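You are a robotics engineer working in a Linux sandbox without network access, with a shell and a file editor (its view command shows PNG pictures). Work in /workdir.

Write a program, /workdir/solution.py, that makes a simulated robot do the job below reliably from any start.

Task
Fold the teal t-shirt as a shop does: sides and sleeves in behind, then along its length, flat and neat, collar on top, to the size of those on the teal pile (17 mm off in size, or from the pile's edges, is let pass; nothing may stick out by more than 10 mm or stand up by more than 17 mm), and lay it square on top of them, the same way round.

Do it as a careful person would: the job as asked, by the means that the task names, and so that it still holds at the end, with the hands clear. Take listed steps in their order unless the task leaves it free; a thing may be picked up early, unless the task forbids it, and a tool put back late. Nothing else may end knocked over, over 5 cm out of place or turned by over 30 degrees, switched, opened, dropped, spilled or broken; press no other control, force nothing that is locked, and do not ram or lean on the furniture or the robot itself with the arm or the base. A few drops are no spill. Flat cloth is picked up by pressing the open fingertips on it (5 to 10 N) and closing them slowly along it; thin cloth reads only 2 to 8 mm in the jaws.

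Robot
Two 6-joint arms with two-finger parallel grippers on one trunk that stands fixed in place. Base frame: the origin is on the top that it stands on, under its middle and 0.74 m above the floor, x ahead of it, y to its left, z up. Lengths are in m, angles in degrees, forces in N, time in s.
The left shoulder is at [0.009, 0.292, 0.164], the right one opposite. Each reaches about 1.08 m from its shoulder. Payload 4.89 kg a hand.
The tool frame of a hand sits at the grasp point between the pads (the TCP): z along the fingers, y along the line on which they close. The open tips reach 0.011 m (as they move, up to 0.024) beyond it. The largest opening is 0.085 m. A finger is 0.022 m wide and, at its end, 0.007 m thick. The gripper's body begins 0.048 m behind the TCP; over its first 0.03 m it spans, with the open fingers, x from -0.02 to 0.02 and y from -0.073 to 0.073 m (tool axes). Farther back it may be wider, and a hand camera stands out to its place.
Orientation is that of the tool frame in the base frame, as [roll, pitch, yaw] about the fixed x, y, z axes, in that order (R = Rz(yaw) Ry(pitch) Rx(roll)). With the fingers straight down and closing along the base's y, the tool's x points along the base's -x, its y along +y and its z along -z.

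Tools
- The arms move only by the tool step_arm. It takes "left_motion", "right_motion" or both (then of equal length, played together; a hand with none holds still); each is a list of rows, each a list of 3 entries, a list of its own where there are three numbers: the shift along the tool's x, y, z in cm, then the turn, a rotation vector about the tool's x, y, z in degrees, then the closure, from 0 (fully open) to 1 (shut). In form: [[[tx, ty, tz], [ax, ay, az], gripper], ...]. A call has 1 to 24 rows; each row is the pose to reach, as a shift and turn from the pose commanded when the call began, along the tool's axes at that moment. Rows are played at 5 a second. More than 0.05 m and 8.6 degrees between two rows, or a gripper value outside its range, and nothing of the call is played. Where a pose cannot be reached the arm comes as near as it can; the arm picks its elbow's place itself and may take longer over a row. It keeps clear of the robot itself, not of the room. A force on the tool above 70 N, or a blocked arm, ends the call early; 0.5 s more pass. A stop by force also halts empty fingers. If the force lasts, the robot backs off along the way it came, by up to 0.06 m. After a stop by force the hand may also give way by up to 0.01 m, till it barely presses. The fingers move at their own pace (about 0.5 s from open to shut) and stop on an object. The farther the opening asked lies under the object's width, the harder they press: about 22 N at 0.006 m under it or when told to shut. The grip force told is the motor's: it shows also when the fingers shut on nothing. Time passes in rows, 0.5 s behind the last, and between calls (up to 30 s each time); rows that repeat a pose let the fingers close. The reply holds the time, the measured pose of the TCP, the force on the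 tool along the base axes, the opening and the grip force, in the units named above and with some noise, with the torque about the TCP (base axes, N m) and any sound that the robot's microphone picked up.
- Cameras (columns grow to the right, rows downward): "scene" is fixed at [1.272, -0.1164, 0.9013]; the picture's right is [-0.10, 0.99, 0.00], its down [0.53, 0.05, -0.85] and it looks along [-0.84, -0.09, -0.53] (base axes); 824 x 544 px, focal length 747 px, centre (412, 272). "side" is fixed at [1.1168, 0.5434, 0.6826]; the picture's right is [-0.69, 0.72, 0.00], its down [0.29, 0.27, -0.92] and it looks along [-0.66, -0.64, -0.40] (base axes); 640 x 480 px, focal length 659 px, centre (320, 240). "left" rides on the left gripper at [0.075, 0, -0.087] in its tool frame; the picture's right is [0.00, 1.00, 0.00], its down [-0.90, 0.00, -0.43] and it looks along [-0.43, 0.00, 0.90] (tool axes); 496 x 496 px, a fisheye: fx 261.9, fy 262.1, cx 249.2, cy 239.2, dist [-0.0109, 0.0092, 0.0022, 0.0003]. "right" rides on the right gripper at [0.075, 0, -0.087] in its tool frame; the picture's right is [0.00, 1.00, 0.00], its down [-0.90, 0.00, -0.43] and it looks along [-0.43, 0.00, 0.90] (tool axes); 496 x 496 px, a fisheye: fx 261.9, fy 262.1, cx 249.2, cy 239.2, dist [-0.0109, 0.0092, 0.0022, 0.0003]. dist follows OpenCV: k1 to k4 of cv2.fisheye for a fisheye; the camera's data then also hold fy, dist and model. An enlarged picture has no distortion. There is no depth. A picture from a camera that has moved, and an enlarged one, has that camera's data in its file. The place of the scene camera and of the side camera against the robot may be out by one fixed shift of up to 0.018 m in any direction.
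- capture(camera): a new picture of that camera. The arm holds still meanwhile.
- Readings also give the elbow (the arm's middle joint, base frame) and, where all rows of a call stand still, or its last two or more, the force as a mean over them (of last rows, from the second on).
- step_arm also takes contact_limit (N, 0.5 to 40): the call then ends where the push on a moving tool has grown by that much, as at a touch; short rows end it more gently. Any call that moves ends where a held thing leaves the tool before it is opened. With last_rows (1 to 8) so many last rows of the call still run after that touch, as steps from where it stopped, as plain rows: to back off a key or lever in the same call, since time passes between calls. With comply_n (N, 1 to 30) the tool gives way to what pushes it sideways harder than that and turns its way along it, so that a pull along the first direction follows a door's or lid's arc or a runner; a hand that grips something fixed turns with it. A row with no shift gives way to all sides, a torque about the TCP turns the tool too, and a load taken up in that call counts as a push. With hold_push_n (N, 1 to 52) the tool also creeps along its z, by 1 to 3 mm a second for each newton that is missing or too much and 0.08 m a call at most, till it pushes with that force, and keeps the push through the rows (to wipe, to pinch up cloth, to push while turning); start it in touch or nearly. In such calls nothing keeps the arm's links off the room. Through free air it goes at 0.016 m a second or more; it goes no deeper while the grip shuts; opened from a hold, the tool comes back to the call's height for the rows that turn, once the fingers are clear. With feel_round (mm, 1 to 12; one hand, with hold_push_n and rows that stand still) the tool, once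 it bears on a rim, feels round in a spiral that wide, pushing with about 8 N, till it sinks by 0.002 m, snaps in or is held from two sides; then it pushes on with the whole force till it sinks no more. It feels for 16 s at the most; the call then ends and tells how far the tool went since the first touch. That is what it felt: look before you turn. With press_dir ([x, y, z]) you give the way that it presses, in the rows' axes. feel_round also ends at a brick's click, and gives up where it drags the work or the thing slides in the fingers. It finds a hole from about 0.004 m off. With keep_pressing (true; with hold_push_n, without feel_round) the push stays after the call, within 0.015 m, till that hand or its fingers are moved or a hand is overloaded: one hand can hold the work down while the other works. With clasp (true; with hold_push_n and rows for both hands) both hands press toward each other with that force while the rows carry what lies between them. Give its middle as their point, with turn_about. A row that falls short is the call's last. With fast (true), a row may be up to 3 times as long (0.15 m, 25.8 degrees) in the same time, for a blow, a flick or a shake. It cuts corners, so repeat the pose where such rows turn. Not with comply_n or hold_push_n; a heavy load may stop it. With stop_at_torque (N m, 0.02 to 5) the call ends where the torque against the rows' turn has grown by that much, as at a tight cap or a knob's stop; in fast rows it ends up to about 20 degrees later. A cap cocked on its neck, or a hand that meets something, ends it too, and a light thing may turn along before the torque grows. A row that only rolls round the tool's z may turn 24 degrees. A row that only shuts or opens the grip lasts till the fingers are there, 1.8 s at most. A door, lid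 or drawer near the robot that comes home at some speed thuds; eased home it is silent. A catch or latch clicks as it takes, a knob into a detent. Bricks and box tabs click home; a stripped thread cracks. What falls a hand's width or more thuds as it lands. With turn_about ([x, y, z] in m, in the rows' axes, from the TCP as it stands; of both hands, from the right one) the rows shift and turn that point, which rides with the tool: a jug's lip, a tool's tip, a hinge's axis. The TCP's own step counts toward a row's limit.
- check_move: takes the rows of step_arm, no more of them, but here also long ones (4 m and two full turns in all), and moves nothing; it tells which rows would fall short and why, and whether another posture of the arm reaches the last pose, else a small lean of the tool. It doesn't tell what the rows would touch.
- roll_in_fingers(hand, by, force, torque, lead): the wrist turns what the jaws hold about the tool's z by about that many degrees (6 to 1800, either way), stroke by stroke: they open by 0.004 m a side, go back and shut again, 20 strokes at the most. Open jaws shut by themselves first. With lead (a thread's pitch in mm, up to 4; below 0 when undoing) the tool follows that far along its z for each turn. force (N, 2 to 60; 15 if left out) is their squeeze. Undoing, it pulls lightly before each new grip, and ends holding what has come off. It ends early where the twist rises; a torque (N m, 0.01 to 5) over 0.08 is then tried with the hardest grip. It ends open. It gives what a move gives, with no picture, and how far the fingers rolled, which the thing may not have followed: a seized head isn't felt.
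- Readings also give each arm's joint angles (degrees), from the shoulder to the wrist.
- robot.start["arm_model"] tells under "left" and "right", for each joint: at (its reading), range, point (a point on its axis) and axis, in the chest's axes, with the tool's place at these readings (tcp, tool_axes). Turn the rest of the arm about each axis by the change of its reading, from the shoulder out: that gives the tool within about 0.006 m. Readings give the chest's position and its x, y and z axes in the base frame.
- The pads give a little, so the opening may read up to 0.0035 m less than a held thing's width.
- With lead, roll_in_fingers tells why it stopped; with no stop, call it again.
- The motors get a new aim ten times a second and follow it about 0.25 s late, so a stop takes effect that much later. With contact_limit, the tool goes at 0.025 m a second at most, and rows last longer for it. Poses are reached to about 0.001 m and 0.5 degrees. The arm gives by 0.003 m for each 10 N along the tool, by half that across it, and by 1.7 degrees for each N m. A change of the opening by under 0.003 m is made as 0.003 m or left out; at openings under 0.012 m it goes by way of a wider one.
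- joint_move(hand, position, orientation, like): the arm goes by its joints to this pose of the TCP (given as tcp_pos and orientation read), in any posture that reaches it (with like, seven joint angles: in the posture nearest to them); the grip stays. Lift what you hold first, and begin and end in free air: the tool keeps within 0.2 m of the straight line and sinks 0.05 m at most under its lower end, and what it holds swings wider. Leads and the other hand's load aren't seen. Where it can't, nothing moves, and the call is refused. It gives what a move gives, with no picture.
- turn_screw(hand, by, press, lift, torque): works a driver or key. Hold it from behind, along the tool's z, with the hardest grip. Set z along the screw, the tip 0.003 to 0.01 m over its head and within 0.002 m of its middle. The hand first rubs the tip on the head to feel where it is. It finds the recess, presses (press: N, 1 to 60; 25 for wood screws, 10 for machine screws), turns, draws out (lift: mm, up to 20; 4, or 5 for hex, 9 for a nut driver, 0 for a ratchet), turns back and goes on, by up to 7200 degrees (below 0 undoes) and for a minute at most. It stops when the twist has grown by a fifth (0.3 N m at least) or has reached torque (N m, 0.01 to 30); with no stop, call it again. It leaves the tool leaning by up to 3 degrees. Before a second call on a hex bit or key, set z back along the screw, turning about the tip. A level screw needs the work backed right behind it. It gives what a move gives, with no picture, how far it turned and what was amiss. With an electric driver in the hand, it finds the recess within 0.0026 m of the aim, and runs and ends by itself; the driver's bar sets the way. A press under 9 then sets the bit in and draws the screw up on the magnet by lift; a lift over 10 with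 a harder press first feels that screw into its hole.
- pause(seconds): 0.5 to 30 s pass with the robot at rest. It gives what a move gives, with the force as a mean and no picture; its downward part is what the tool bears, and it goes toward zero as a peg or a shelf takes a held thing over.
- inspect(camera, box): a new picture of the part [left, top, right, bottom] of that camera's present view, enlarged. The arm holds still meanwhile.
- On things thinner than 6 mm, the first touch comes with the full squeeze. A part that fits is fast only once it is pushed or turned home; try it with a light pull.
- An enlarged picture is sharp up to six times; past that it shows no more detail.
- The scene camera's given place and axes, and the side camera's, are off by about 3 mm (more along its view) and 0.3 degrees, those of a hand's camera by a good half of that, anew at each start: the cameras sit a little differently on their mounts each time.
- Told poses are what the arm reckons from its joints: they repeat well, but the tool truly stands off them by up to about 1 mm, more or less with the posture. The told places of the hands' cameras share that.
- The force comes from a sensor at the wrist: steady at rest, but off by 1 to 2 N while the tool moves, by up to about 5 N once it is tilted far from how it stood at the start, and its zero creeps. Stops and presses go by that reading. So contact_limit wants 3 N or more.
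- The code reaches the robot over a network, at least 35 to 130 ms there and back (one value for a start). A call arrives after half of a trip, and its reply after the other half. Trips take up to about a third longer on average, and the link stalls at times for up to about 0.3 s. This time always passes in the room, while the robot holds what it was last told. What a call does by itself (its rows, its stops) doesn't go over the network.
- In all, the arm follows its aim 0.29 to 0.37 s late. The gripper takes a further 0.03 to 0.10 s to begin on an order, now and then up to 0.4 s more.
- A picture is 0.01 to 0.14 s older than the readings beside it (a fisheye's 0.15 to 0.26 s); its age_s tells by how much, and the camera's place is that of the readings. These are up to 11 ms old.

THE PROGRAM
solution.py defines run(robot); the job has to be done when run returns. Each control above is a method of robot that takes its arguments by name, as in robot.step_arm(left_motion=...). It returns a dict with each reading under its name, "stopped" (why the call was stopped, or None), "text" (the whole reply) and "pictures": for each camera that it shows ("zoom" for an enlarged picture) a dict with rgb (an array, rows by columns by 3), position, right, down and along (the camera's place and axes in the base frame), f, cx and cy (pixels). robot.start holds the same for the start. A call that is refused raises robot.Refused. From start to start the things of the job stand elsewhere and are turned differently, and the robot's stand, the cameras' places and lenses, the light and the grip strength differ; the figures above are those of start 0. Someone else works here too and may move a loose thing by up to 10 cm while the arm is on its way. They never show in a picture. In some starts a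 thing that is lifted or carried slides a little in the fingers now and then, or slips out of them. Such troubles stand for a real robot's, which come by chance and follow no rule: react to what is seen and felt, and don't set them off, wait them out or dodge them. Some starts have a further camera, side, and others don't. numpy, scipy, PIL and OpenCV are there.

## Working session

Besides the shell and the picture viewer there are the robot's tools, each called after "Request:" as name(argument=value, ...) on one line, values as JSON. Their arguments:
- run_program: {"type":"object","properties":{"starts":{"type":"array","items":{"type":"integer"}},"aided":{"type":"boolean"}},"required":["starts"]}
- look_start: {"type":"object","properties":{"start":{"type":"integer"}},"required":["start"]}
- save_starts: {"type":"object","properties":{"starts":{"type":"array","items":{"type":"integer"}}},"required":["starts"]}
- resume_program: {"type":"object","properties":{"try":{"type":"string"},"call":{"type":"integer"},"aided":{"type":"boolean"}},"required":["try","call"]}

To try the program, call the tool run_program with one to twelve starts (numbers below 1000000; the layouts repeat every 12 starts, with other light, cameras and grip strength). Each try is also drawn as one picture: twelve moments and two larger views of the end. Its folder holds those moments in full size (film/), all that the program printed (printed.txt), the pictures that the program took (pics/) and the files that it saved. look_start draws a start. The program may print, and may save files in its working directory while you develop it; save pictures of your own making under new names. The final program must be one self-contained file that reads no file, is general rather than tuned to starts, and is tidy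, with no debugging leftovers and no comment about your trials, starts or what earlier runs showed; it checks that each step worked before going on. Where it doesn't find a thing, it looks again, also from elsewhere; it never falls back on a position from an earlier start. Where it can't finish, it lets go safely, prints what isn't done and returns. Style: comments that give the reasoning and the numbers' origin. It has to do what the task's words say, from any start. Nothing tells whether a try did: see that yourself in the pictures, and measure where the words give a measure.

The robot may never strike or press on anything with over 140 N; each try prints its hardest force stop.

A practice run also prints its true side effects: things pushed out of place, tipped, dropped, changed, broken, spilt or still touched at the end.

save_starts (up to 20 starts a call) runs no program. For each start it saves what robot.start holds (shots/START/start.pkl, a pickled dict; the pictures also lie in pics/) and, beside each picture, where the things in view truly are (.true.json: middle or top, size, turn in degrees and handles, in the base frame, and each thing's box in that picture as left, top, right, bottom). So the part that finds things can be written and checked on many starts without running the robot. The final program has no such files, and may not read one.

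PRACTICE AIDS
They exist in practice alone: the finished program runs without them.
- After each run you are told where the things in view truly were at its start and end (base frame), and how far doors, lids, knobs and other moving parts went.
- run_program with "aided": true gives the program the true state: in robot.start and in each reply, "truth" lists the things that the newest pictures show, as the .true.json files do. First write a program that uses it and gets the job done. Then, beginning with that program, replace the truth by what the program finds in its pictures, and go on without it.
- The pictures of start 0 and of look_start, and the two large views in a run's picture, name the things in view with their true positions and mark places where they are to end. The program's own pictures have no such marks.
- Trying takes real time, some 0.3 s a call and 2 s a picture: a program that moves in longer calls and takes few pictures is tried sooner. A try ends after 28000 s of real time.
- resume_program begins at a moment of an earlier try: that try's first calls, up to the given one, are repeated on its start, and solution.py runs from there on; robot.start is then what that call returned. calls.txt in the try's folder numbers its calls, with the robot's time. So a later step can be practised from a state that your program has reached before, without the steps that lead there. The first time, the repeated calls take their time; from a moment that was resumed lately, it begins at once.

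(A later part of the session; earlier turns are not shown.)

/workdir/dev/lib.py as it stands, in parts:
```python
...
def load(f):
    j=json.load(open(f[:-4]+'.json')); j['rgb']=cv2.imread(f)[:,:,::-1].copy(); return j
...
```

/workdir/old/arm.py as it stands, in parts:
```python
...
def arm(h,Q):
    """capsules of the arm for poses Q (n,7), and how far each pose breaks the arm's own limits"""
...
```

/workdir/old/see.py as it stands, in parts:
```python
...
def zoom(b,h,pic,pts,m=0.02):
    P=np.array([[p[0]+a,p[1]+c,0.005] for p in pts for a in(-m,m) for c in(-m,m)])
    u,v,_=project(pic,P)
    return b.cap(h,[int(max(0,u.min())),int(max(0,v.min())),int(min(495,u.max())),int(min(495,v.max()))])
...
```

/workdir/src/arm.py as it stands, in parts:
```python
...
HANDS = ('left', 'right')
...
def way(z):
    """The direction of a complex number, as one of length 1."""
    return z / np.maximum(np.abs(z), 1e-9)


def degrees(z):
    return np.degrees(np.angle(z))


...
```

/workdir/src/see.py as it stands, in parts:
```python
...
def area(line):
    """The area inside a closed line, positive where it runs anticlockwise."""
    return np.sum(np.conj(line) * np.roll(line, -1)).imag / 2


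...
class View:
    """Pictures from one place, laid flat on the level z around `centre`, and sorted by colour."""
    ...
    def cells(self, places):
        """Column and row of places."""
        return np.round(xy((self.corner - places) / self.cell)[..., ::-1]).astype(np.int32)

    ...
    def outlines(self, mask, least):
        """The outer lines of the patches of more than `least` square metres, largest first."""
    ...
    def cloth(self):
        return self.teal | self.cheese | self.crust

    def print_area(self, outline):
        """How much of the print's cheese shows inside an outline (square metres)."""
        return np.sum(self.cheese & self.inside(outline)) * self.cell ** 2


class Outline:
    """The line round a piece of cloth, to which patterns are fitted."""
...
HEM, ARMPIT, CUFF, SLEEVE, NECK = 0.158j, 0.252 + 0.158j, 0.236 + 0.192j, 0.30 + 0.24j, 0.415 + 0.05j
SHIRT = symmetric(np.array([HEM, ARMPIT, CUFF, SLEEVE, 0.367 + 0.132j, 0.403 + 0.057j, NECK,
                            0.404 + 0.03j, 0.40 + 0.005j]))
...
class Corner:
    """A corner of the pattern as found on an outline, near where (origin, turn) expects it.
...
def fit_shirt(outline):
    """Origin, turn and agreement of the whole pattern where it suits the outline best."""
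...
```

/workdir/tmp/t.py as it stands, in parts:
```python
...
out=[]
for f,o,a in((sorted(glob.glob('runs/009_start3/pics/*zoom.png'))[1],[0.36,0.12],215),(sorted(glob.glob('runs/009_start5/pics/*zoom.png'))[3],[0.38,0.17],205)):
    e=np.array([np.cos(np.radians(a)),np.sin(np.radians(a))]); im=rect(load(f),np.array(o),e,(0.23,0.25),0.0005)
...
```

```bash
cd /workdir; cat src/job.py
```

```text
# ---------------------------------------------------------------- the job

PILE_TOP = 0.042     # two shirts of 0.021 m
WIDTH, LENGTH = 0.187, 0.224      # of the packet aimed at
STRIP = symmetric(np.array([0.5j * WIDTH, 0.385 + 0.5j * WIDTH, 0.403 + 0.057j, NECK, 0.404 + 0.03j, 0.40 + 0.005j]))
PACKET = symmetric(np.array([0.5j * WIDTH, LENGTH - 0.03 + 0.5j * WIDTH, LENGTH + 0.05j, LENGTH - 0.015 + 0.005j]))


def own(hand, corner):
    """That corner of the pattern on this hand's side, with the collar towards the robot."""
    return corner if hand == 'right' else np.conj(corner)


def bite(place, inward, depth=0.022, like=0.0):
    """A grip on an edge: one finger `depth` in on the cloth, the other 0.008 m off it on the top.

    Deeper bites gather a bunch that stays in the cloth.
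    """
    return place + depth * inward, inward, depth + 0.008, like


def parked(hand):
    return pose(0.42 + 0.5j * SIDE[hand], 0.3, opening=0.04)


class Job:
    def __init__(self, robot):
        self.arms = Arms(robot)
        self.pile = None            # its middle and the direction of its collar
        self.front = 0.56           # the top's front edge, or as much of a deeper top as is used
        self.shirt_at = None        # where to look for the shirt first

    # ------------------------------------------------------------ looking

    def look(self, centre, half, z=0.003, holder=None, height=0.38):
        """A view of the top around `centre` from straight above; the other arm goes out of the way."""
        arms = self.arms
        if holder:
            hand = OTHER[holder]
        else:       # near the middle the hand that is farther in looks, so that the arms do not cross
            hand = min(HANDS, key=lambda h: arms.place(h).real - 1.5 * SIDE[h] * centre.imag)
        # The camera sits 0.075 m on the robot's side of the fingers.
        above = pose(np.clip(centre.real, 0.2, 0.42) + 0.08 + 1j * centre.imag, height, opening=0.04)
        rise = {h: arms.moved(h, up=max(0, 0.14 - arms.height(h))) for h in HANDS}
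        ways = {hand: [rise[hand], above]}
        if not holder and abs(arms.place(OTHER[hand]) - parked(OTHER[hand])[:2] @ [1, 1j]) > 0.02:
            middle = (rise[OTHER[hand]] + parked(OTHER[hand])) / 2
            ways = {hand: [rise[hand], rise[hand] + pose(0j, 0.05), above],
                    OTHER[hand]: [rise[OTHER[hand]], middle, parked(OTHER[hand])]}
        arms.move(ways)
        wide = arms.picture(hand)
        u, v, _ = project(wide, centre + PILE_BOX / PILE_HALF.real * 0 + np.array(
            [half, -half, np.conj(half), -np.conj(half)]), z)
        last = wide['rgb'].shape[0] - 1
        box = [int(np.clip(edge, 0, last)) for edge in (u.min(), v.min(), u.max(), v.max())]
        self.pictures = [wide, arms.picture(hand, box)]
        return View(self.pictures, z, centre, half + 0.06 + 0.1j)

    def survey(self):
        """Look over the whole top from both hands; returns their wide pictures."""
        arms = self.arms
        arms.move({hand: [arms.moved(hand, up=max(0, 0.2 - arms.height(hand))),
                          pose(0.4 + 0.34j * SIDE[hand], 0.38, opening=0.04)] for hand in HANDS})
        return [arms.picture(hand) for hand in HANDS]

    def pile_box(self, margin=0.0):
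        middle, turn = self.pile
        return middle + turn * (PILE_BOX + margin * (np.sign(PILE_BOX.real) + 1j * np.sign(PILE_BOX.imag)))

    def look_at_pile(self):
        """Measure the pile closely; someone may have moved it by 0.1 m since it was last seen."""
        for shift in (0, 0.08, -0.1j, 0.1j):
            self.look(self.pile[0] + shift, 0.16 + 0.16j, PILE_TOP, height=0.3)
            if self.update_pile(self.pictures):
                log_pile(self)  #D
                return
        raise Trouble('the pile is not to be seen')

    def update_pile(self, pictures):
        seen = find_piles(View(pictures, PILE_TOP - 0.003, self.pile[0], 0.24 + 0.24j))
        seen = [pile for pile in seen if abs(pile[0] - self.pile[0]) < 0.14]
        if seen:
            self.pile = min(seen, key=lambda pile: abs(pile[0] - self.pile[0]))
        return bool(seen)

    def get_bearings(self):
        """Find the pile, the top's front edge and the shirt."""
        pictures = self.survey()
        for place in (None, 0.3 + 0j, 0.3 + 0.62j, 0.3 - 0.62j):
            if place is not None:
                self.look(place, 0.25 + 0.25j)
                pictures.append(self.pictures[0])
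            piles = [pile for picture in pictures
                     for pile in find_piles(View([picture], PILE_TOP - 0.003, 0.35 + 0j, 0.35 + 0.9j, 0.002))]
            if piles:
                break
        else:
            raise Trouble('no pile was found')
        self.pile = piles[0]
        views = [View([picture], 0.0, 0.35 + 0j, 0.35 + 0.9j, 0.002) for picture in pictures]
        self.front = min([0.56] + [edge for edge in (front_edge(view, 0) for view in views) if edge])
        self.locate_shirt(views)
        log('bearings', self.pile, self.front, self.shirt_at, self.work_y())  #D

    def shirt_outlines(self, view):
        """The outlines of cloth in the view, without the pile (its lower shirt stands out a little)."""
        pile = view.inside(view.covered_by(self.pile_box(0.015), PILE_TOP))
        return view.outlines(view.cloth() & ~pile, 0.008)

    def locate_shirt(self, views):
        lines = [line for view in views for line in self.shirt_outlines(view)]
        if not lines:
            raise Trouble('the shirt is not to be seen')
        self.shirt_at = max(lines, key=area).mean()

    def look_at_shirt(self, z=0.003, half=0.25 + 0.27j, holder=None, height=0.38):
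        """The view and the outline of the shirt, which is searched for if it has gone."""
        for again in (False, True, True):
            if again:
                self.locate_shirt([View([picture], 0.0, 0.35 + 0j, 0.35 + 0.9j, 0.002) for picture in self.survey()])
            view = self.look(self.shirt_at, half, z, holder, height)
            self.update_pile(self.pictures[:1])
            lines = self.shirt_outlines(view)
            if lines:
                line = min(lines, key=lambda line: abs(line.mean() - self.shirt_at))
                log_view(self, view, line)  #D
                if holder or abs(line.mean() - self.shirt_at) < 0.15:
                    return view, Outline(line)
            elif holder:
                break
        raise Trouble('the shirt is not where it should be')

    def work_y(self):
        """The y nearest the middle at which the spread shirt clears the pile by a finger's room."""
        hem = self.front - 0.02
        room = np.r_[hem - SHIRT[::8], hem + SLEEVE.imag * np.array([1j, -1j])]
        box = self.pile_box()
        return next((y for y in np.arange(0, 0.2, 0.01) * -np.sign(self.pile[0].imag)
                     if distance_to(box, room + 1j * y).min() > 0.045), -0.2 * np.sign(self.pile[0].imag))

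    # ------------------------------------------------------------ spreading the shirt

    def take_loose_corner(self, outline):
        """Pinch a corner that sticks out of the heap, clear of the pile; returns the hand."""
        centre = outline.points.mean()
        corners = outline.corners() + [(place, way(centre - place), 180) for place in outline.points[::25]]
        corners = [corner for corner in corners if corner[0].real < self.front - 0.015
                   and distance_to(self.pile_box(), corner[0])[0] > 0.07 and abs(corner[0]) > 0.1]
        corners.sort(key=lambda corner: corner[2] / 2000 - abs(corner[0] - centre) + self.chance())
        for place, inward, _ in corners:
            for hand in sorted(HANDS, key=lambda h: -SIDE[h] * place.imag):
                self.arms.move({OTHER[hand]: parked(OTHER[hand])})
                grip = {hand: bite(place, inward)}
                if self.arms.choose(grip):
                    self.arms.pinch(grip, hover=0.13)
                    return hand
        raise Trouble('no corner of the shirt can be reached')

    def chance(self):
        return 0.0

    def take_far_end(self, holder):
        """Hang the shirt from one hand, lay its tail down and pinch the very end with the other.

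        What hangs lowest is the corner farthest from the first: a sleeve's tip or a hem corner.
        """
        arms, hand, side = self.arms, OTHER[holder], SIDE[holder]
        tail = 0.36 + 1j * (self.work_y() - 0.16 * side)
        # No two corners are more than 0.5 m apart, so at 0.56 m the shirt hangs free. Going down
        # as fast as along lays it out without dragging.
        hung = pose(tail, 0.56)
        arms.move({holder: [arms.moved(holder, up=0.25), hung, hung, hung],
                   hand: [parked(hand), pose(tail + 0.06 - 0.36j * side, 0.3, opening=0.04)]})
        arms.move({holder: [pose(tail + 0.02j * side, 0.5), pose(tail + 0.1j * side, 0.44),
                            pose(tail + 0.38j * side, 0.18, lean=-20j * side)]}, step=[0.03, 0.04, 0.047])
        self.shirt_at = tail - 0.03 + 0.05j * side
        _, outline = self.look_at_shirt(half=0.17 + 0.2j, holder=holder, height=0.3)
        line = outline.points
        i = np.argmax(np.abs(line - arms.place(holder)))
        inward = way(way(line[(i + 14) % len(line)] - line[i]) + way(line[i - 14] - line[i])
                     + 0.3 * way(line.mean() - line[i]))
        arms.pinch({hand: bite(line[i], inward)})

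    def pair(self, x, z, span, lean=0.0):
        """Poses for both hands side by side over the work place."""
        return {hand: pose(x + 1j * (self.y + SIDE[hand] * span / 2), z, lean=complex(lean)) for hand in HANDS}

    def follow(self, *pairs, **options):
        self.arms.move({hand: [pair[hand] for pair in pairs] for hand in HANDS}, **options)

    def hang_taut(self):
        """Lift the shirt with both hands and spread them till it is just taut; returns their span."""
        arms, self.y = self.arms, self.work_y()
        span = min(0.4, norm(arms.pose['left'][:3] - arms.pose['right'][:3]))
        self.follow({hand: arms.moved(hand, up=0.05) for hand in HANDS}, self.pair(0.36, 0.4, span))

        def pull():
            return (arms.force('right') - arms.force('left'))[1]
        slack = pull()
        while span < 0.5:
            span += 0.02
            self.follow(self.pair(0.36, 0.4, span))
            if pull() - slack > 2:      # the two readings part by about 4 N for 0.015 m of stretch
                log('taut', span, pull() - slack)  #D
                return span - (pull() - slack) / 270 - V.get('slack', 0.004)
        raise Trouble('a hand has lost the shirt')

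    def lay_outwards(self):
        """Lay the shirt down with the hands going away from the robot; they keep hold."""
        span, end = self.hang_taut(), self.front - 0.035
        start = max(0.22, end - 0.31)
        self.follow(*[self.pair(start, 0.37, span)] * 4)
        self.follow(self.pair(start + 0.02, 0.29, span, -10), self.pair(end, 0.012, span, -20), step=[0.03, 0.04])
        self.shirt_at = end - 0.17 + 1j * self.y

    def lay_by_sleeves(self):
        """Lay the shirt, held by both sleeves, on its face with the collar towards the robot."""
        span, hem = self.hang_taut(), self.front - 0.02
        start = hem + 0.035             # so it is dragged a little at the end, which pulls it smooth
        self.follow(*[self.pair(start + 0.01, 0.39, span, -20)] * 4)
        self.follow(self.pair(start - 0.015, 0.325, span, -20), self.pair(hem - 0.292, 0.011, span, -25),
                    step=[0.025, 0.035])
        self.arms.let_go({hand: 1j * SIDE[hand] for hand in HANDS})
        self.shirt_at = hem - 0.21 + 1j * self.y

    def take_sleeves(self, keeper):
        """From a hold on two far corners, get each sleeve's tip into its own hand.

        Held by a sleeve and the opposite hem corner, the shirt lies down folded once, with the
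        other sleeve flat on the robot's side. If its print is down, the held sleeve is in the
        right hand for the job. `keeper` is a hand known to hold a sleeve, or None.
        """
        arms = self.arms
        for _ in range(5):
            self.lay_outwards()
            held = {hand: arms.place(hand) for hand in HANDS}
            arms.let_go({hand: 1j * SIDE[hand] for hand in HANDS if hand != keeper})
            if keeper:
                arms.move({keeper: arms.moved(keeper, lean=-10 - 30j * SIDE[keeper])})
            view, outline = self.look_at_shirt(holder=keeper, height=0.34)

            def expected(left, right, corner):
                turn = way((held['right'] - held['left']) / (right - left))
                origin = (held['left'] + held['right'] - turn * (left + right)) / 2
                return Corner(outline, corner, origin, turn, 0.09)

            def again(hand, inward):
                return bite(outline.outermost(held[hand], -inward, 0.06) or held[hand], inward)
            sleeves = {'left': expected(np.conj(SLEEVE), HEM, SLEEVE),
                       'right': expected(np.conj(HEM), SLEEVE, np.conj(SLEEVE))}
            hems = {hand: expected(SLEEVE, np.conj(SLEEVE), np.conj(own(hand, HEM))) for hand in HANDS}
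            hand = keeper or max(HANDS, key=lambda h: sleeves[h].score)
            free, sleeve, printed = OTHER[hand], sleeves[hand], view.print_area(outline.points)
            log('diagonal', keeper, [c.score for c in (*sleeves.values(), *hems.values())], printed * 1e4)  #D
            if min(hem.score for hem in hems.values()) > max(0.7, sleeve.score - 0.1):      # held by both sleeves
                grips = {free: bite(hems[free].place, hems[free].inward)}
                arms.pinch(grips if keeper else {**grips, hand: again(hand, -1j * SIDE[hand])})
            elif sleeve.score > 0.65 and printed < 2e-4:
                grips = {free: bite(sleeve.place, sleeve.inward)}
                arms.pinch(grips if keeper else {**grips, hand: again(hand, heading(-110 * SIDE[hand]))})
                return
            else:
                if keeper:
                    arms.let_go({keeper: 1j * SIDE[keeper]})
                if sleeve.score <= 0.65:
                    raise Trouble('no sleeve came to lie flat')
                arms.move({free: [arms.moved(free, up=0.05), parked(free)]})       # print up: the sleeves must change hands
                arms.pinch({hand: bite(sleeve.place, sleeve.inward)})
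                self.take_far_end(hand)
            keeper = hand
        raise Trouble('the sleeves could not be told apart')

    def spread(self):
        """Get the shirt flat on its face, collar towards the robot; returns its origin and turn."""
        arms = self.arms
        for _ in range(5):
            view, outline = self.look_at_shirt()
            origin, turn, fit = fit_shirt(outline)
            tips, hems, necks = ({hand: Corner(outline, own(hand, corner), origin, turn, 0.05) for hand in HANDS}
                                 for corner in (SLEEVE, HEM, NECK))
            good = [hand for hand in HANDS if tips[hand].score > 0.8]
            face_down = fit > 0.5 and abs(degrees(-turn)) < 35 and view.print_area(outline.points) < 2e-4
            log('lie', fit, degrees(-turn), face_down, [[c.score for c in d.values()] for d in (tips, hems, necks)], area(outline.points) / area(SHIRT))  #D
            if face_down and len(good) == 2:
                if (min(corner.score for corner in (*hems.values(), *necks.values())) > 0.7
                        and area(outline.points) > 0.9 * area(SHIRT)):
                    origin = np.mean([corner.place for corner in hems.values()])
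                    return origin, way(np.mean([corner.place for corner in necks.values()]) - origin), outline
                arms.pinch({hand: bite(tips[hand].place, -1j * turn * -SIDE[hand]) for hand in HANDS})
            elif face_down and good and hems[OTHER[good[0]]].score > 0.5:
                keeper, hem = good[0], hems[OTHER[good[0]]]
                arms.pinch({keeper: bite(tips[keeper].place, tips[keeper].inward),
                            OTHER[keeper]: bite(hem.place, hem.inward)})
                self.take_sleeves(keeper)
            else:
                self.take_far_end(self.take_loose_corner(outline))
                self.take_sleeves(None)
            self.lay_by_sleeves()
        raise Trouble('the shirt did not come to lie flat')

    # ------------------------------------------------------------ folding

    def roll_over(self, goals, clearance, level):
        """Draw the held edges to their goals low over the shirt, and let go at height `level`.

        Kept low, the flap stays taut and the fold rolls along; from a high arc it falls in pleats.
        """
        arms = self.arms
        shift = {hand: goal - arms.place(hand) for hand, goal in goals.items()}
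        arms.move({hand: [arms.moved(hand, part * by, up) for part, up in (
            (min(0.2, clearance / abs(by)), clearance), (0.75, clearance + 0.7 * level), (1, level))]
            for hand, by in shift.items()}, step=0.028)
        arms.let_go({hand: way(by) for hand, by in shift.items()})

    def fold_sides(self, origin, turn, outline):
        """Fold each side in with its sleeve; returns the origin, turn and outline of the strip."""
        for _ in range(4):
            for hand in HANDS:
                outward = turn * own(hand, 1j)
                tip, hem = (Corner(outline, own(hand, corner), origin, turn, 0.035) for corner in (SLEEVE, HEM))
                spots = {}
                if tip.score > 0.6:
                    spots[hand] = bite(tip.place, -outward, 0.018)
                if hem.score > 0.4:     # a finger's half width up from the hem
                    spots[OTHER[hand]] = bite(hem.place + 0.013 * turn, -outward, 0.018)
                if spots:
                    break
            else:
                break
            self.arms.pinch(spots, hover=0.06)
            self.roll_over({h: spot[0] - 2 * outward * (((spot[0] - origin) / outward).real - WIDTH / 2 - 0.004)
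                            for h, spot in spots.items()}, 0.03, 0.008)
            _, outline = self.look_at_shirt()
            log_edges('side', outline, origin, turn)  #D
        origin, turn, off = outline.fit(STRIP, tangents(STRIP), origin, turn)
        log('strip', agreement(off), off.max(), distance_to(origin + turn * STRIP, outline.points).max())  #D
        if distance_to(origin + turn * STRIP, outline.points).max() > 0.03:
            raise Trouble('the sides are not folded in neatly')
        return origin, turn, outline

    def fold_length(self, origin, turn, outline):
        """Fold the collar end over the hem; returns the fold's middle and the collar's direction."""
        local = (outline.points - origin) / turn
        collar = local.real.max()
        spots, goals = {}, {}
        for hand in HANDS:
            across = own(hand, 0.075j)
            shoulder = local.real[np.abs(local.imag - across.imag) < 0.004].max()
            spots[hand] = (origin + turn * (shoulder - 0.022 + across), -turn, 0.036, -90.0 * SIDE[hand])
            # The fold's roll, 0.028 m thick, takes up 0.016 m more than a sharp crease would.
            goals[hand] = spots[hand][0] - turn * (2 * LENGTH + 0.016 - 2 * (collar - shoulder + 0.022))
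        self.arms.pinch(spots, 0.004)
        self.roll_over(goals, V.get('clear', 0.06), 0.016)
        return origin + turn * (collar - LENGTH - 0.016), -turn

    def look_at_packet(self, fold, turn, z=0.015):
        """The folded shirt's fold, direction and outline, from the two sides and the fold."""
        self.shirt_at = fold + turn * LENGTH / 2
        _, outline = self.look_at_shirt(z, 0.16 + 0.16j, height=0.3)
        plain = PACKET.real < LENGTH - 0.06
        fold, turn, off = outline.fit(PACKET[plain], tangents(PACKET)[plain],
                                      outline.points.mean() - turn * PACKET.mean(), turn)
        log_edges('packet', outline, fold, turn)  #D
        return fold, turn, outline

    # ------------------------------------------------------------ onto the pile

    def slide(self, start, shift, angle, height, force):
        """Press both open fingertips on a folded thing and slide and turn it over the smooth top."""
        hand = 'left' if (start + shift / 2).imag > 0 else 'right'
        self.arms.move({OTHER[hand]: parked(OTHER[hand])})
        self.arms.press(hand, pose(start, height, -angle / 2 - 20 * SIDE[hand], opening=WIDEST), force)
        self.arms.move({hand: self.arms.moved(hand) + pose(shift, 0, angle)}, step=0.03, exact=1)
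        self.arms.move({hand: self.arms.moved(hand, up=0.08)})

    def holds(self, fold, turn):
        """Where each hand holds the packet, in the packet's own measure."""
        back = 0.075 if V.get('hold') == 'B' else V.get('back', 0.07)
        across = 0.072j * np.sign(turn.real)
        return {hand: LENGTH - back + SIDE[hand] * across for hand in HANDS}

    def laying(self, middle, turn):
        """Waypoints that lay the hanging packet on a pile there, fold first."""
        fold = middle - turn * (LENGTH / 2)
        ways = {}
        for hand, hold in self.holds(fold, turn).items():
            yaw = degrees(turn * np.sign(turn.real)) - (0 if V.get('hold') == 'B' else 90 * SIDE[hand])
            ways[hand] = [pose(fold + turn * (along + 1j * hold.imag), PILE_TOP + up, yaw) for along, up in (
                (-0.008, hold.real + 0.05), (-0.005, hold.real + 0.005), (0.6 * hold.real, 0.55 * hold.real), (hold.real, 0.008))]
        return ways

    def can_lay(self, middle, turn):
        ways = self.laying(middle, turn)
        rows, worst = self.arms.plan(ways, start={hand: ways[hand][0] + pose(0j, 0.1) for hand in HANDS})
        return worst < 0.002 and max(norm(rows[hand][:, 4:6]).max() for hand in HANDS) < 30

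    def carry(self, fold, turn):
        arms = self.arms
        holds = self.holds(fold, turn)
        square = degrees(turn * np.sign(turn.real))
        if V.get('hold') == 'B':
            arms.pinch({hand: (fold + turn * hold, -1j * turn * np.sign(hold.imag), 0.04, square) for hand, hold in holds.items()}, 0.006)
        else:
            arms.pinch({hand: (fold + turn * hold, -turn, LENGTH - hold.real - 0.008, square - 90 * SIDE[hand]) for hand, hold in holds.items()}, 0.006)
        arms.move({hand: [arms.moved(hand, -turn * hold.real * part, hold.real * up) for part, up in ((0.15, 0.4), (0.6, 0.9), (1, 1.6))]
                   for hand, hold in holds.items()}, step=0.03)
        ways = self.laying(*self.pile)
        arms.move({hand: [points[0]] * 4 for hand, points in ways.items()}, step=0.035)
        shots(self, arms.pose['left'][:3] / 2 + arms.pose['right'][:3] / 2 - [0, 0, 0.1])  #D
        arms.move({hand: points[1:] for hand, points in ways.items()}, step=0.02)
        arms.let_go({hand: 1j * self.pile[1] * np.sign(hold.imag) if V.get('hold') == 'B' else self.pile[1] for hand, hold in holds.items()})

    def place(self, fold, turn):
        fold, turn, _ = self.look_at_packet(fold, turn)
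        shots(self, (*xy(fold + turn * 0.11), 0.02))  #D
        home = self.pile
        shifts = sorted((x - 1j * y * np.sign(home[0].imag) for x in np.arange(0, 0.13, 0.03) for y in np.arange(0, 0.46, 0.05)), key=abs)
        shift = next((s for s in shifts if (self.pile_box() + s).real.max() < self.front and self.can_lay(home[0] + s, home[1])), None)
        log('shift', shift)  #D
        if shift is None:
            raise Trouble('the pile is out of reach')
        box = self.pile_box() + shift
        stage = next(p for p in 0.34 - 1j * np.arange(0, 0.4, 0.01) * np.sign(home[0].imag) if distance_to(box, p)[0] > 0.17)
        middle = fold + turn * LENGTH / 2
        self.slide(middle, stage - middle, degrees(home[1] / turn), 0.022, 4)
        for _ in range(3):
            if abs(home[0] + shift - self.pile[0]) < 0.02:
                break
            self.slide(self.pile[0], home[0] + shift - self.pile[0], degrees(home[1] / self.pile[1]), PILE_TOP + 0.006, 5)
            self.pile = (home[0] + shift, home[1])
            self.look_at_pile()
        fold, turn, _ = self.look_at_packet(stage - home[1] * LENGTH / 2, home[1])
        self.look_at_pile()
        self.carry(fold, turn)
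        view = self.look(self.pile[0], 0.16 + 0.16j, PILE_TOP + 0.012, height=0.3)
        log_view(self, view, view.outlines(view.cloth(), 0.01)[0]); log_pile(self)  #D
        log_edges('placed', Outline(view.outlines(view.cloth(), 0.01)[0]), self.pile[0] - self.pile[1] * PILE_HALF.real, self.pile[1])  #D
        shots(self, (*xy(self.pile[0]), 0.05))  #D

    def recover(self):
        """Let go of everything and lift the hands clear."""
        arms = self.arms
        for _ in range(2):
            try:
                arms.move({hand: [arms.moved(hand, opening=0.04),
                                  arms.moved(hand, up=max(0, 0.16 - arms.height(hand)), opening=0.04)] for hand in HANDS})
                return
            except Trouble:
                continue

    def run(self):
        self.get_bearings()
        for _ in range(V.get('tries', 3)):
            try:
                self.place(*self.fold_length(*self.fold_sides(*self.spread())))
                return
            except Trouble as trouble:
                log('TROUBLE', trouble)  #D
                self.recover()


def run(robot):
    debug_start(robot)  #D
    Job(robot).run()
```

```bash
cd /workdir; cat dev/keys.py dev/debug.py dev/var.py dev/fake.py dev/lib.py dev/vs.py dev/mont.py; ls runs | tail -30
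```

```text
KEYS={(0.56, 0.08, 0.34, 0.58, -0.46, 0.35): 0, (0.47, 0.08, 0.35, 0.56, -0.37, 0.29): 1, (0.46, 0.1, 0.36, 0.54, -0.32, 0.32): 2, (0.38, -0.06, 0.33, 0.38, -0.48, 0.37): 3, (0.53, 0.59, 0.3, 0.39, 0.04, 0.35): 4, (0.47, -0.09, 0.27, 0.42, -0.53, 0.27): 5, (0.52, 0.22, 0.35, 0.52, -0.2, 0.33): 6, (0.4, 0.55, 0.3, 0.47, 0.05, 0.3): 7, (0.55, 0.13, 0.32, 0.47, -0.38, 0.33): 8, (0.56, 0.26, 0.3, 0.51, -0.24, 0.26): 9, (0.55, 0.28, 0.35, 0.52, -0.21, 0.27): 10, (0.6, 0.16, 0.28, 0.53, -0.32, 0.28): 11, (0.64, 0.1, 0.27, 0.58, -0.43, 0.36): 12, (0.54, 0.14, 0.32, 0.68, -0.44, 0.28): 13, (0.56, 0.07, 0.31, 0.52, -0.39, 0.35): 14, (0.56, -0.05, 0.32, 0.4, -0.51, 0.3): 15, (0.42, 0.5, 0.28, 0.47, 0.0, 0.26): 16, (0.47, -0.09, 0.32, 0.37, -0.48, 0.28): 17, (0.5, 0.25, 0.35, 0.6, -0.3, 0.33): 18, (0.42, 0.44, 0.36, 0.47, 0.01, 0.27): 19, (0.54, 0.16, 0.27, 0.64, -0.46, 0.32): 20, (0.49, 0.26, 0.3, 0.53, -0.19, 0.32): 21, (0.53, 0.17, 0.36, 0.52, -0.21, 0.37): 22, (0.55, 0.11, 0.29, 0.54, -0.33, 0.35): 23, (0.54, 0.15, 0.26, 0.65, -0.48, 0.27): 24, (0.55, 0.12, 0.26, 0.52, -0.33, 0.28): 25, (0.55, 0.09, 0.31, 0.61, -0.49, 0.32): 26, (0.38, -0.05, 0.34, 0.42, -0.53, 0.27): 27, (0.48, 0.53, 0.34, 0.39, 0.03, 0.34): 28, (0.39, -0.01, 0.37, 0.41, -0.6, 0.33): 29, (0.52, 0.21, 0.34, 0.61, -0.24, 0.34): 30, (0.44, 0.59, 0.33, 0.38, 0.07, 0.28): 31, (0.6, 0.13, 0.26, 0.52, -0.37, 0.28): 32, (0.53, 0.19, 0.36, 0.54, -0.16, 0.36): 33, (0.65, 0.29, 0.3, 0.63, -0.35, 0.28): 34, (0.64, 0.09, 0.29, 0.61, -0.35, 0.34): 35, (0.62, 0.19, 0.3, 0.61, -0.37, 0.37): 36, (0.55, 0.13, 0.3, 0.53, -0.42, 0.36): 37, (0.55, 0.09, 0.35, 0.49, -0.28, 0.29): 38, (0.39, -0.03, 0.34, 0.45, -0.57, 0.33): 39}
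def start_no(robot):
    p=np.array(robot.start['left_tcp_pos']+robot.start['right_tcp_pos']); k=min(KEYS,key=lambda k:np.abs(p-k).max())
    return KEYS[k] if np.abs(p-k).max()<0.008 else -1
import time, traceback
V={}; _N=[0,time.time()]
def _f(x):
    if isinstance(x,(complex,np.complexfloating)): return '%.3f%+.3fj'%(x.real,x.imag)
    if isinstance(x,(float,np.floating)): return '%.3f'%x if abs(x)<10 else '%.1f'%x
    if isinstance(x,(list,tuple,np.ndarray)): return '('+' '.join(map(_f,x))+')'
    return str(x)
def log(*a):
    with open('log.txt','a') as o: o.write(' '.join(map(_f,a))+'\n')
def log_step(s,aims,missed):
    R=s.reply; _N.append(0); del _N[3:]
    log('  step',len(next(iter(aims.values()))),'t',R['clock'],'real',round(time.time()-_N[1]),R['stopped'] or '','err',missed,*[(h[0],R[h+'_tcp_pos'],np.round(s.force(h),1).tolist().__repr__(),'%.4f'%s.width(h)) for h in aims])
    if missed>0.01 or R['stopped']: log('TEXT',[l[:200] for l in R['text'].split('\n') if 'short' in l])
def truth(job,name='teal t-shirt'):
    return [t for t in (getattr(job.arms,'seen',None) or []) if t['name']==name]
def log_view(job,view,line):
    im=np.ascontiguousarray(view.rgb[:,:,::-1]); _N[0]+=1
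    cv2.polylines(im,[view.cells(line)],True,(0,255,255),1)
    for t in truth(job):
        log('TRUTH view',_N[0],'t',job.arms.reply['clock'],t['own_corners'],t['neck'],'top',t['top_z'],'open',t['lies_open'],'rect',[abs(complex(*t['corners'][k][:2])-complex(*t['corners'][k+1][:2])) for k in(0,1)])
        for k,p in enumerate(t['own_corners']+[t['neck']]): cv2.putText(im,str(k),tuple(map(int,view.cells(np.array([complex(*p[:2])]))[0]+[-5,5])),0,0.5,(0,0,255),2)
    if not truth(job): log('view',_N[0],'t',job.arms.reply['clock'])
    cv2.imwrite('v%02d.jpg'%_N[0],im,[cv2.IMWRITE_JPEG_QUALITY,92])
def log_pile(job):
    log('pile',job.pile[0],degrees(job.pile[1]),[(t['centre'],t['yaw']+90) for t in truth(job,'folded teal t-shirt')])
def log_edges(name,outline,o,r):
    L=(outline.points-o)/r; out=[]
    for s in np.arange(0.02,L.real.max()-0.03,0.04):
        k=np.abs(L.real-s)<0.004
        if k.any(): out.append('%d/%d'%(L.imag[k].min()*1e3,L.imag[k].max()*1e3))
    ends=['%d/%d'%(L.real[k].min()*1e3,L.real[k].max()*1e3) for t in(-0.08,-0.05,0,0.05,0.08) for k in[np.abs(L.imag-t)<0.004] if k.any()]
    log('EDGES',name,o,degrees(r),'sides',*out,'ends',*ends)
def shots(job,c,r=0.17):
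    for cam,pic in _CAMS.items():
        u,v,_=project(pic,np.array([complex(c[0],c[1])]),c[2]); u,v=u.item(),v.item(); k=r*pic['f']/norm(np.array(c)-pic['position']); H,W=pic['rgb'].shape[:2]
        box=[int(max(0,u-k)),int(max(0,v-k*0.8)),int(min(W-1,u+k)),int(min(H-1,v+k*0.8))]
        if box[2]-box[0]>40 and box[3]-box[1]>40:
            p=job.arms.picture(cam,box); _N[0]+=1; cv2.imwrite('s%02d.jpg'%_N[0],p['rgb'][:,:,::-1])
    for t in truth(job): log('TRUTH shot',_N[0],'top',t['top_z'])
_CAMS={}
def debug_start(robot):
    for c in('scene','side'):
        if c in robot.start.get('pictures',{}): _CAMS[c]=robot.start['pictures'][c]
    V.update(variants(robot)); log('V',V)
_run=run
def run(robot):
    try: _run(robot)
    except Exception: log(traceback.format_exc())
def variants(robot):
    try: n=start_no(robot)
    except Exception: n=0
    return dict(n=n,tries=2,scoop=[1,0][n%2],hold='AB'[(n//2)%2],clear=[0.05,0.08,0.12][n%3])
"""kinematic stand-in for the robot: checks that the code runs and that rows are legal"""
import pickle,sys,numpy as np,os
from scipy.spatial.transform import Rotation as Rot
class Fake:
    class Refused(Exception): pass
    def __init__(s,n):
        s.start=pickle.load(open(f'/workdir/shots/{n}/start.pkl','rb')); s.state={k:v for k,v in s.start.items() if k!='pictures'}; s.state['stopped']=None; s.state['text']=''
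    def step_arm(s,**k):
        n=0
        for h in('left','right'):
            rows=k.get(h+'_motion')
            if not rows: continue
            n=len(rows); assert 1<=n<=24
            a=np.array([[0,0,0]]+[r[0] for r in rows]); assert np.linalg.norm(np.diff(a,axis=0),axis=1).max()<=5.0001
            R=Rot.from_euler('xyz',s.state[h+'_orientation'],degrees=True)
            s.state[h+'_tcp_pos']=(np.array(s.state[h+'_tcp_pos'])+R.apply(np.array(rows[-1][0])/100)).tolist()
            s.state[h+'_orientation']=(R*Rot.from_rotvec(rows[-1][1],degrees=True)).as_euler('xyz',degrees=True).tolist()
            s.state[h+'_contact_force']=[0,0,7.]
        s.state['clock']+=0.2*n+0.6
        return dict(s.state)
    def capture(s,camera): return dict(pictures={camera:s.start['pictures'].get(camera)})
    def inspect(s,camera,box): return s.capture(camera)
import json,glob,os,re
def load(f):
    j=json.load(open(f[:-4]+'.json')); j['rgb']=cv2.imread(f)[:,:,::-1].copy(); return j
def rect(pic,o,e,half,res,z=0.004):
    t=np.array([-e[1],e[0]]); a=np.arange(half[0],-half[0],-res); c=np.arange(half[1],-half[1],-res)
    P=o+a[:,None,None]*e+c[None,:,None]*t
    u,v,ok=project(pic,np.dstack([P,np.full(P.shape[:2],z)])); im=cv2.remap(pic['rgb'],u.astype(np.float32),v.astype(np.float32),cv2.INTER_CUBIC); im[~ok]=0
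    return im
import cv2,numpy as np,glob,sys,re
tag=sys.argv[1]; fx=float(sys.argv[2]) if len(sys.argv)>2 else 1; pat=sys.argv[3] if len(sys.argv)>3 else 'v*.png'
rows=[]
for d in sorted(glob.glob(f'/workdir/runs/{tag}*'),key=lambda d:int(re.findall(r'\d+',d)[-1])):
    fs=sorted(glob.glob(d+'/'+pat))
    if not fs: continue
    ims=[]
    for f in fs:
        im=cv2.resize(cv2.imread(f),None,fx=fx,fy=fx,interpolation=cv2.INTER_AREA); cv2.putText(im,d.split('start')[-1]+' '+f.split('/')[-1][:-4],(3,12),0,0.45,(0,0,255),1); ims.append(im)
    rows.append(np.hstack(ims))
W=max(r.shape[1] for r in rows)
cv2.imwrite('/workdir/tmp/a.png',np.vstack([np.pad(r,((0,0),(0,W-r.shape[1]),(0,0))) for r in rows]))
import sys,cv2,numpy as np,os,glob
def mont(files,out,cols=3,h=496):
    ims=[]
    for f in files:
        im=cv2.imread(f); im=cv2.resize(im,(int(im.shape[1]*h/im.shape[0]),h),interpolation=cv2.INTER_AREA)
        cv2.putText(im,os.path.basename(f)[:-4],(4,16),0,0.5,(0,0,255),1); ims.append(im)
    rows=[np.hstack(ims[i:i+cols]) for i in range(0,len(ims),cols)]
    W=max(r.shape[1] for r in rows)
    cv2.imwrite(out,np.vstack([np.pad(r,((0,0),(0,W-r.shape[1]),(0,0))) for r in rows]))
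if __name__=='__main__':
    mont(sys.argv[3:],'/workdir/tmp/a.png',int(sys.argv[1]),int(sys.argv[2]))
008_start11
008_start12
008_start13
008_start14
008_start2
008_start3
008_start4
008_start5
008_start7
008_start8
009_start0
009_start1
009_start10
009_start11
009_start2
009_start3
009_start4
009_start5
009_start6
009_start7
009_start8
009_start9
010_start10
011_start10
012_start10
013_start10
014_start10
015_start10
016_start10
017_start10
```

```bash
cd /workdir; ls runs/009_start0 runs/009_start0/pics; cat runs/009_start0/log.txt | grep -v "^  step" | cut -c1-200 | head -40; cat dev/t2.py; cat runs/009_start0/pics/*zoom.json | head -c 1500
```

```text
runs/009_start0:
calls.txt
film
film.png
log.txt
pics
printed.txt
solution.py
v01_line.png
v02_diag.png
v03_flat.png

runs/009_start0/pics:
000_left.json
000_left.png
000_right.json
000_right.png
000_scene.json
000_scene.png
000_side.json
000_side.png
008_right.json
008_right.png
010_right.json
010_right.png
011_zoom.json
011_zoom.png
017_scene.json
017_scene.png
021_right.json
021_right.png
022_zoom.json
022_zoom.png
029_scene.json
029_scene.png
030_left.json
030_left.png
031_right.json
031_right.png
032_side.json
032_side.png
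038_left.json
038_left.png
039_zoom.json
039_zoom.png
TRUTH start (((0.268 -0.042 0.002) (0.2 -0.083 0.002) (0.115 -0.002 0.001) (0.268 -0.136 0.001)) (0.097 -0.083 0.002) 0.108 0.21)
pinched ((left 0.006))
TRUTH hang (((0.338 -0.12 0.313) (0.407 -0.031 0.146) (0.355 -0.096 0.166) (0.359 -0.071 0.555)) (0.301 -0.03 0.378) 0.573 0.12)
TRUTH line (((0.347 0.214 0.036) (0.407 0.115 0.002) (0.352 0.091 0.006) (0.359 0.457 0.026)) (0.255 0.305 0.002) 0.049 0.41)
pinched ((right 0.002))
TRUTH diag hung (((0.279 0.353 0.098) (0.26 0.055 0.055) (0.221 -0.055 0.369) (0.229 0.313 0.365)) (0.164 0.17 0.272) 0.385 0.26)
TRUTH diag (((0.304 0.356 0.006) (0.244 0.072 0.012) (0.512 -0.054 0.018) (0.519 0.311 0.016)) (0.4 0.17 0.006) 0.043 0.59)
corners (([0.561, 0.323] 27.638) ([0.516, 0.33] 143.025) ([0.3, 0.361] 104.66) ([0.247, 0.074] 96.859) ([0.534, -0.054] 50.439) ([0.542, 0.286] 139.543))
pinched ((right 0.003))
stretch 0.395 [-0.3, -4.2, 0.2] ((0.395 0.275 0.153) (0.355 -0.023 0.135) (0.338 -0.127 0.428) (0.36 0.264 0.414))
stretch 0.41 [-0.4, -7.3, 0.7] ((0.4 0.27 0.155) (0.356 -0.019 0.144) (0.338 -0.136 0.427) (0.36 0.271 0.415))
TRUTH hung (((0.4 0.27 0.155) (0.359 -0.02 0.143) (0.338 -0.136 0.427) (0.36 0.271 0.415)) (0.314 0.091 0.352) 0.437 0.23)
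TRUTH flat (((0.452 0.28 0.013) (0.46 -0.021 0.002) (0.158 -0.128 0.01) (0.175 0.253 0.015)) (0.192 0.084 0.005) 0.037 0.74)
import pickle,json,glob,time
exec(open('src/arm.py').read()); exec(open('src/see.py').read())
for n in range(40):
    S=pickle.load(open(f'shots/{n}/start.pkl','rb')); out=[]
    T=[t for f in glob.glob(f'shots/{n}/**/*.true.json',recursive=True) for t in json.load(open(f))['things'] if 'folded' in t['name'] and t['centre'][2]>0.02][0]
    for c in HANDS:
        v=View([S['pictures'][c]],0.04,0.35+0j,0.35+0.85j,0.002)
        for m,r in find_piles(v):
            d=(m-complex(*T['centre'][:2]))/heading(T['yaw']+90); out.append((c,round(d.real*1e3),round(d.imag*1e3),round(degrees(r/heading(T['yaw']+90)),1)))
        v=View([S['pictures'][c]],0.0,0.35+0j,0.35+0.85j,0.002); e=front_edge(v,0); out.append(e and round(float(e),3))
    print(n,[tuple(map(str,o)) if isinstance(o,tuple) else o for o in out])
{"position": [0.3468, 0.0106, 0.4101], "right": [-0.0019, 1.0, 0.0029], "down": [0.9031, 0.0005, 0.4294], "along": [0.4294, 0.0034, -0.9031], "f": 383.1, "cx": -80.3, "cy": 493.9, "age_s": 0.217}{"position": [0.3063, 0.0904, 0.4402], "right": [0.0017, 1.0, 0.0], "down": [0.9027, -0.0016, 0.4303], "along": [0.4303, -0.0007, -0.9027], "f": 484.1, "cx": 193.9, "cy": 396.4, "age_s": 0.206}{"position": [0.3038, 0.0699, 0.5115], "right": [0.0029, 1.0, -0.0006], "down": [0.9032, -0.0023, 0.4293], "along": [0.4293, -0.0018, -0.9032], "f": 463.9, "cx": 263.7, "cy": 526.6, "age_s": 0.173}
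```

```bash
cd /workdir; python3 dev/vs.py 009 0.33 'v*.png'; python3 -c "
import cv2; print(cv2.imread('tmp/a.png').shape)"
```

```text
(1308, 834, 3)
```

```bash
cd /workdir; cat > dev/t3.py <<'E'
import glob,sys,time
exec(open('src/arm.py').read()); exec(open('src/see.py').read()); exec(open('dev/lib.py').read())
def own(hand, corner): return corner if hand == 'right' else np.conj(corner)
ims=[]
for n in range(12):
    d=f'runs/009_start{n}'
    zs=sorted(glob.glob(d+'/pics/*zoom.png'))
    log=open(d+'/log.txt').read()
    for name,z in zip(('line','diag','flat'),zs):
        if name=='line': continue
        p=load(z); m=re.search('TRUTH '+name+r' \(\(\((.*?)\) \((.*?)\) \((.*?)\) \((.*?)\)\)',log)
        if not m: continue
        T=np.array([[float(x) for x in g.split()] for g in m.groups()]); T=T[:,0]+1j*T[:,1]
        v=View([p],0.003,T.mean(),0.27+0.3j); lines=v.outlines(v.cloth(),0.008)
        if not lines: continue
        line=min(lines,key=lambda l:abs(l.mean()-T.mean())); o=Outline(line)
        im=np.ascontiguousarray(v.rgb[:,:,::-1]); cv2.polylines(im,[v.cells(line)],True,(0,255,255),1)
        t0=time.time()
        if name=='flat':
            origin,turn,fit=fit_shirt(o)
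            cs=[[Corner(o,own(h,c),origin,turn,0.05) for h in HANDS] for c in (SLEEVE,HEM,NECK)]
            print(n,name,round(fit,2),round(degrees(-turn)),[[round(c.score,2) for c in r] for r in cs],round(area(line)/area(SHIRT),2),round(v.print_area(line)*1e4,1),round(time.time()-t0,2))
            cv2.polylines(im,[v.cells(origin+turn*SHIRT)],True,(0,0,255),1); cs=sum(cs,[])
        else:
            far=T[np.argsort(-T.real)[:2]]; held={'left':far[np.argmax(far.imag)],'right':far[np.argmin(far.imag)]}
            def expected(left, right, corner):
                turn = way((held['right'] - held['left']) / (right - left))
                origin = (held['left'] + held['right'] - turn * (left + right)) / 2
                cv2.circle(im,tuple(map(int,v.cells(np.array([origin+turn*corner]))[0])),4,(255,0,0),1)
                return Corner(o, corner, origin, turn, 0.09)
            sleeves = {'left': expected(np.conj(SLEEVE), HEM, SLEEVE),'right': expected(np.conj(HEM), SLEEVE, np.conj(SLEEVE))}
            hems = {hand: expected(SLEEVE, np.conj(SLEEVE), np.conj(own(hand, HEM))) for hand in HANDS}
            cs=[*sleeves.values(),*hems.values()]
            print(n,name,[int(np.argmin(abs(T-held[h]))) for h in HANDS],[round(c.score,2) for c in cs],round(v.print_area(line)*1e4,1),round(time.time()-t0,2))
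        for k,c in enumerate(cs):
            if c.place is not None: cv2.putText(im,'%d:%.2f'%(k,c.score),tuple(map(int,v.cells(np.array([c.place]))[0]+[-20,4*k])),0,0.5,(0,0,255),1)
        cv2.putText(im,f'{n} {name}',(4,14),0,0.6,(0,255,0),1)
        ims.append((name,cv2.resize(im,(400,360))))
for name in('diag','flat'):
    I=[i for k,i in ims if k==name]; I+=[I[0]*0]*(-len(I)%4)
    cv2.imwrite(f'tmp/{name}.png',np.vstack([np.hstack(I[i:i+4]) for i in range(0,len(I),4)]))
E
python3 dev/t3.py
```

```text
0 diag [3, 2] [np.float64(0.78), np.float64(0.54), np.float64(0.6), 0.0] 0.0 0.01
0 flat 0.64 2 [[0.0, np.float64(0.53)], [np.float64(1.0), np.float64(0.99)], [0.0, 0.0]] 0.83 0.0 0.05
1 diag [3, 1] [np.float64(0.84), np.float64(0.43), np.float64(0.54), 0.0] 0.0 0.01
1 flat 0.53 167 [[np.float64(0.47), 0.0], [np.float64(0.99), np.float64(0.71)], [0.0, 0.0]] 0.69 0.0 0.05
2 diag [3, 2] [np.float64(0.79), np.float64(0.59), np.float64(0.73), 0.0] 0.0 0.01
2 flat 0.74 5 [[0.0, np.float64(0.83)], [np.float64(0.99), np.float64(1.0)], [0.0, np.float64(0.8)]] 0.92 0.0 0.05
3 diag [1, 3] [np.float64(0.35), np.float64(0.86), 0.0, np.float64(0.38)] 26.7 0.01
3 flat 0.58 -171 [[0.0, np.float64(0.42)], [np.float64(0.98), np.float64(0.92)], [0.0, 0.0]] 0.71 10.8 0.05
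4 diag [3, 1] [np.float64(0.83), np.float64(0.36), np.float64(0.41), 0.0] 0.0 0.01
4 flat 0.28 11 [[0.0, np.float64(0.53)], [0.0, np.float64(0.52)], [0.0, 0.0]] 0.44 0.0 0.05
5 diag [1, 3] [0.0, 0.0, 0.0, 0.0] 10.7 0.0
5 flat 0.28 137 [[np.float64(0.72), 0.0], [0.0, np.float64(0.74)], [0.0, 0.0]] 0.43 31.6 0.05
6 diag [1, 2] [0.0, 0.0, 0.0, 0.0] 0.0 0.0
6 flat 0.15 18 [[0.0, 0.0], [0.0, 0.0], [np.float64(0.56), 0.0]] 0.25 8.8 0.05
7 diag [3, 1] [np.float64(0.86), np.float64(0.37), 0.0, 0.0] 0.0 0.01
7 flat 0.31 -30 [[0.0, 0.0], [0.0, 0.0], [np.float64(0.56), 0.0]] 0.58 0.0 0.05
8 diag [3, 2] [np.float64(0.67), np.float64(0.55), np.float64(0.59), 0.0] 0.0 0.01
8 flat 0.83 6 [[0.0, np.float64(0.89)], [np.float64(1.0), np.float64(1.0)], [np.float64(0.98), np.float64(1.0)]] 0.95 0.0 0.06
9 diag [1, 2] [0.0, 0.0, 0.0, 0.0] 36.1 0.0
9 flat 0.32 -170 [[0.0, 0.0], [0.0, np.float64(0.81)], [np.float64(0.41), 0.0]] 0.53 36.6 0.06
10 diag [3, 2] [np.float64(0.81), 0.0, 0.0, 0.0] 0.0 0.01
10 flat 0.85 3 [[0.0, np.float64(0.81)], [np.float64(1.0), np.float64(1.0)], [np.float64(0.98), np.float64(1.0)]] 0.96 0.0 0.1
11 diag [3, 2] [np.float64(0.74), np.float64(0.54), np.float64(0.62), 0.0] 0.0 0.01
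11 flat 0.57 172 [[np.float64(0.48), 0.0], [np.float64(0.99), np.float64(0.74)], [0.0, 0.0]] 0.68 0.0 0.05
```

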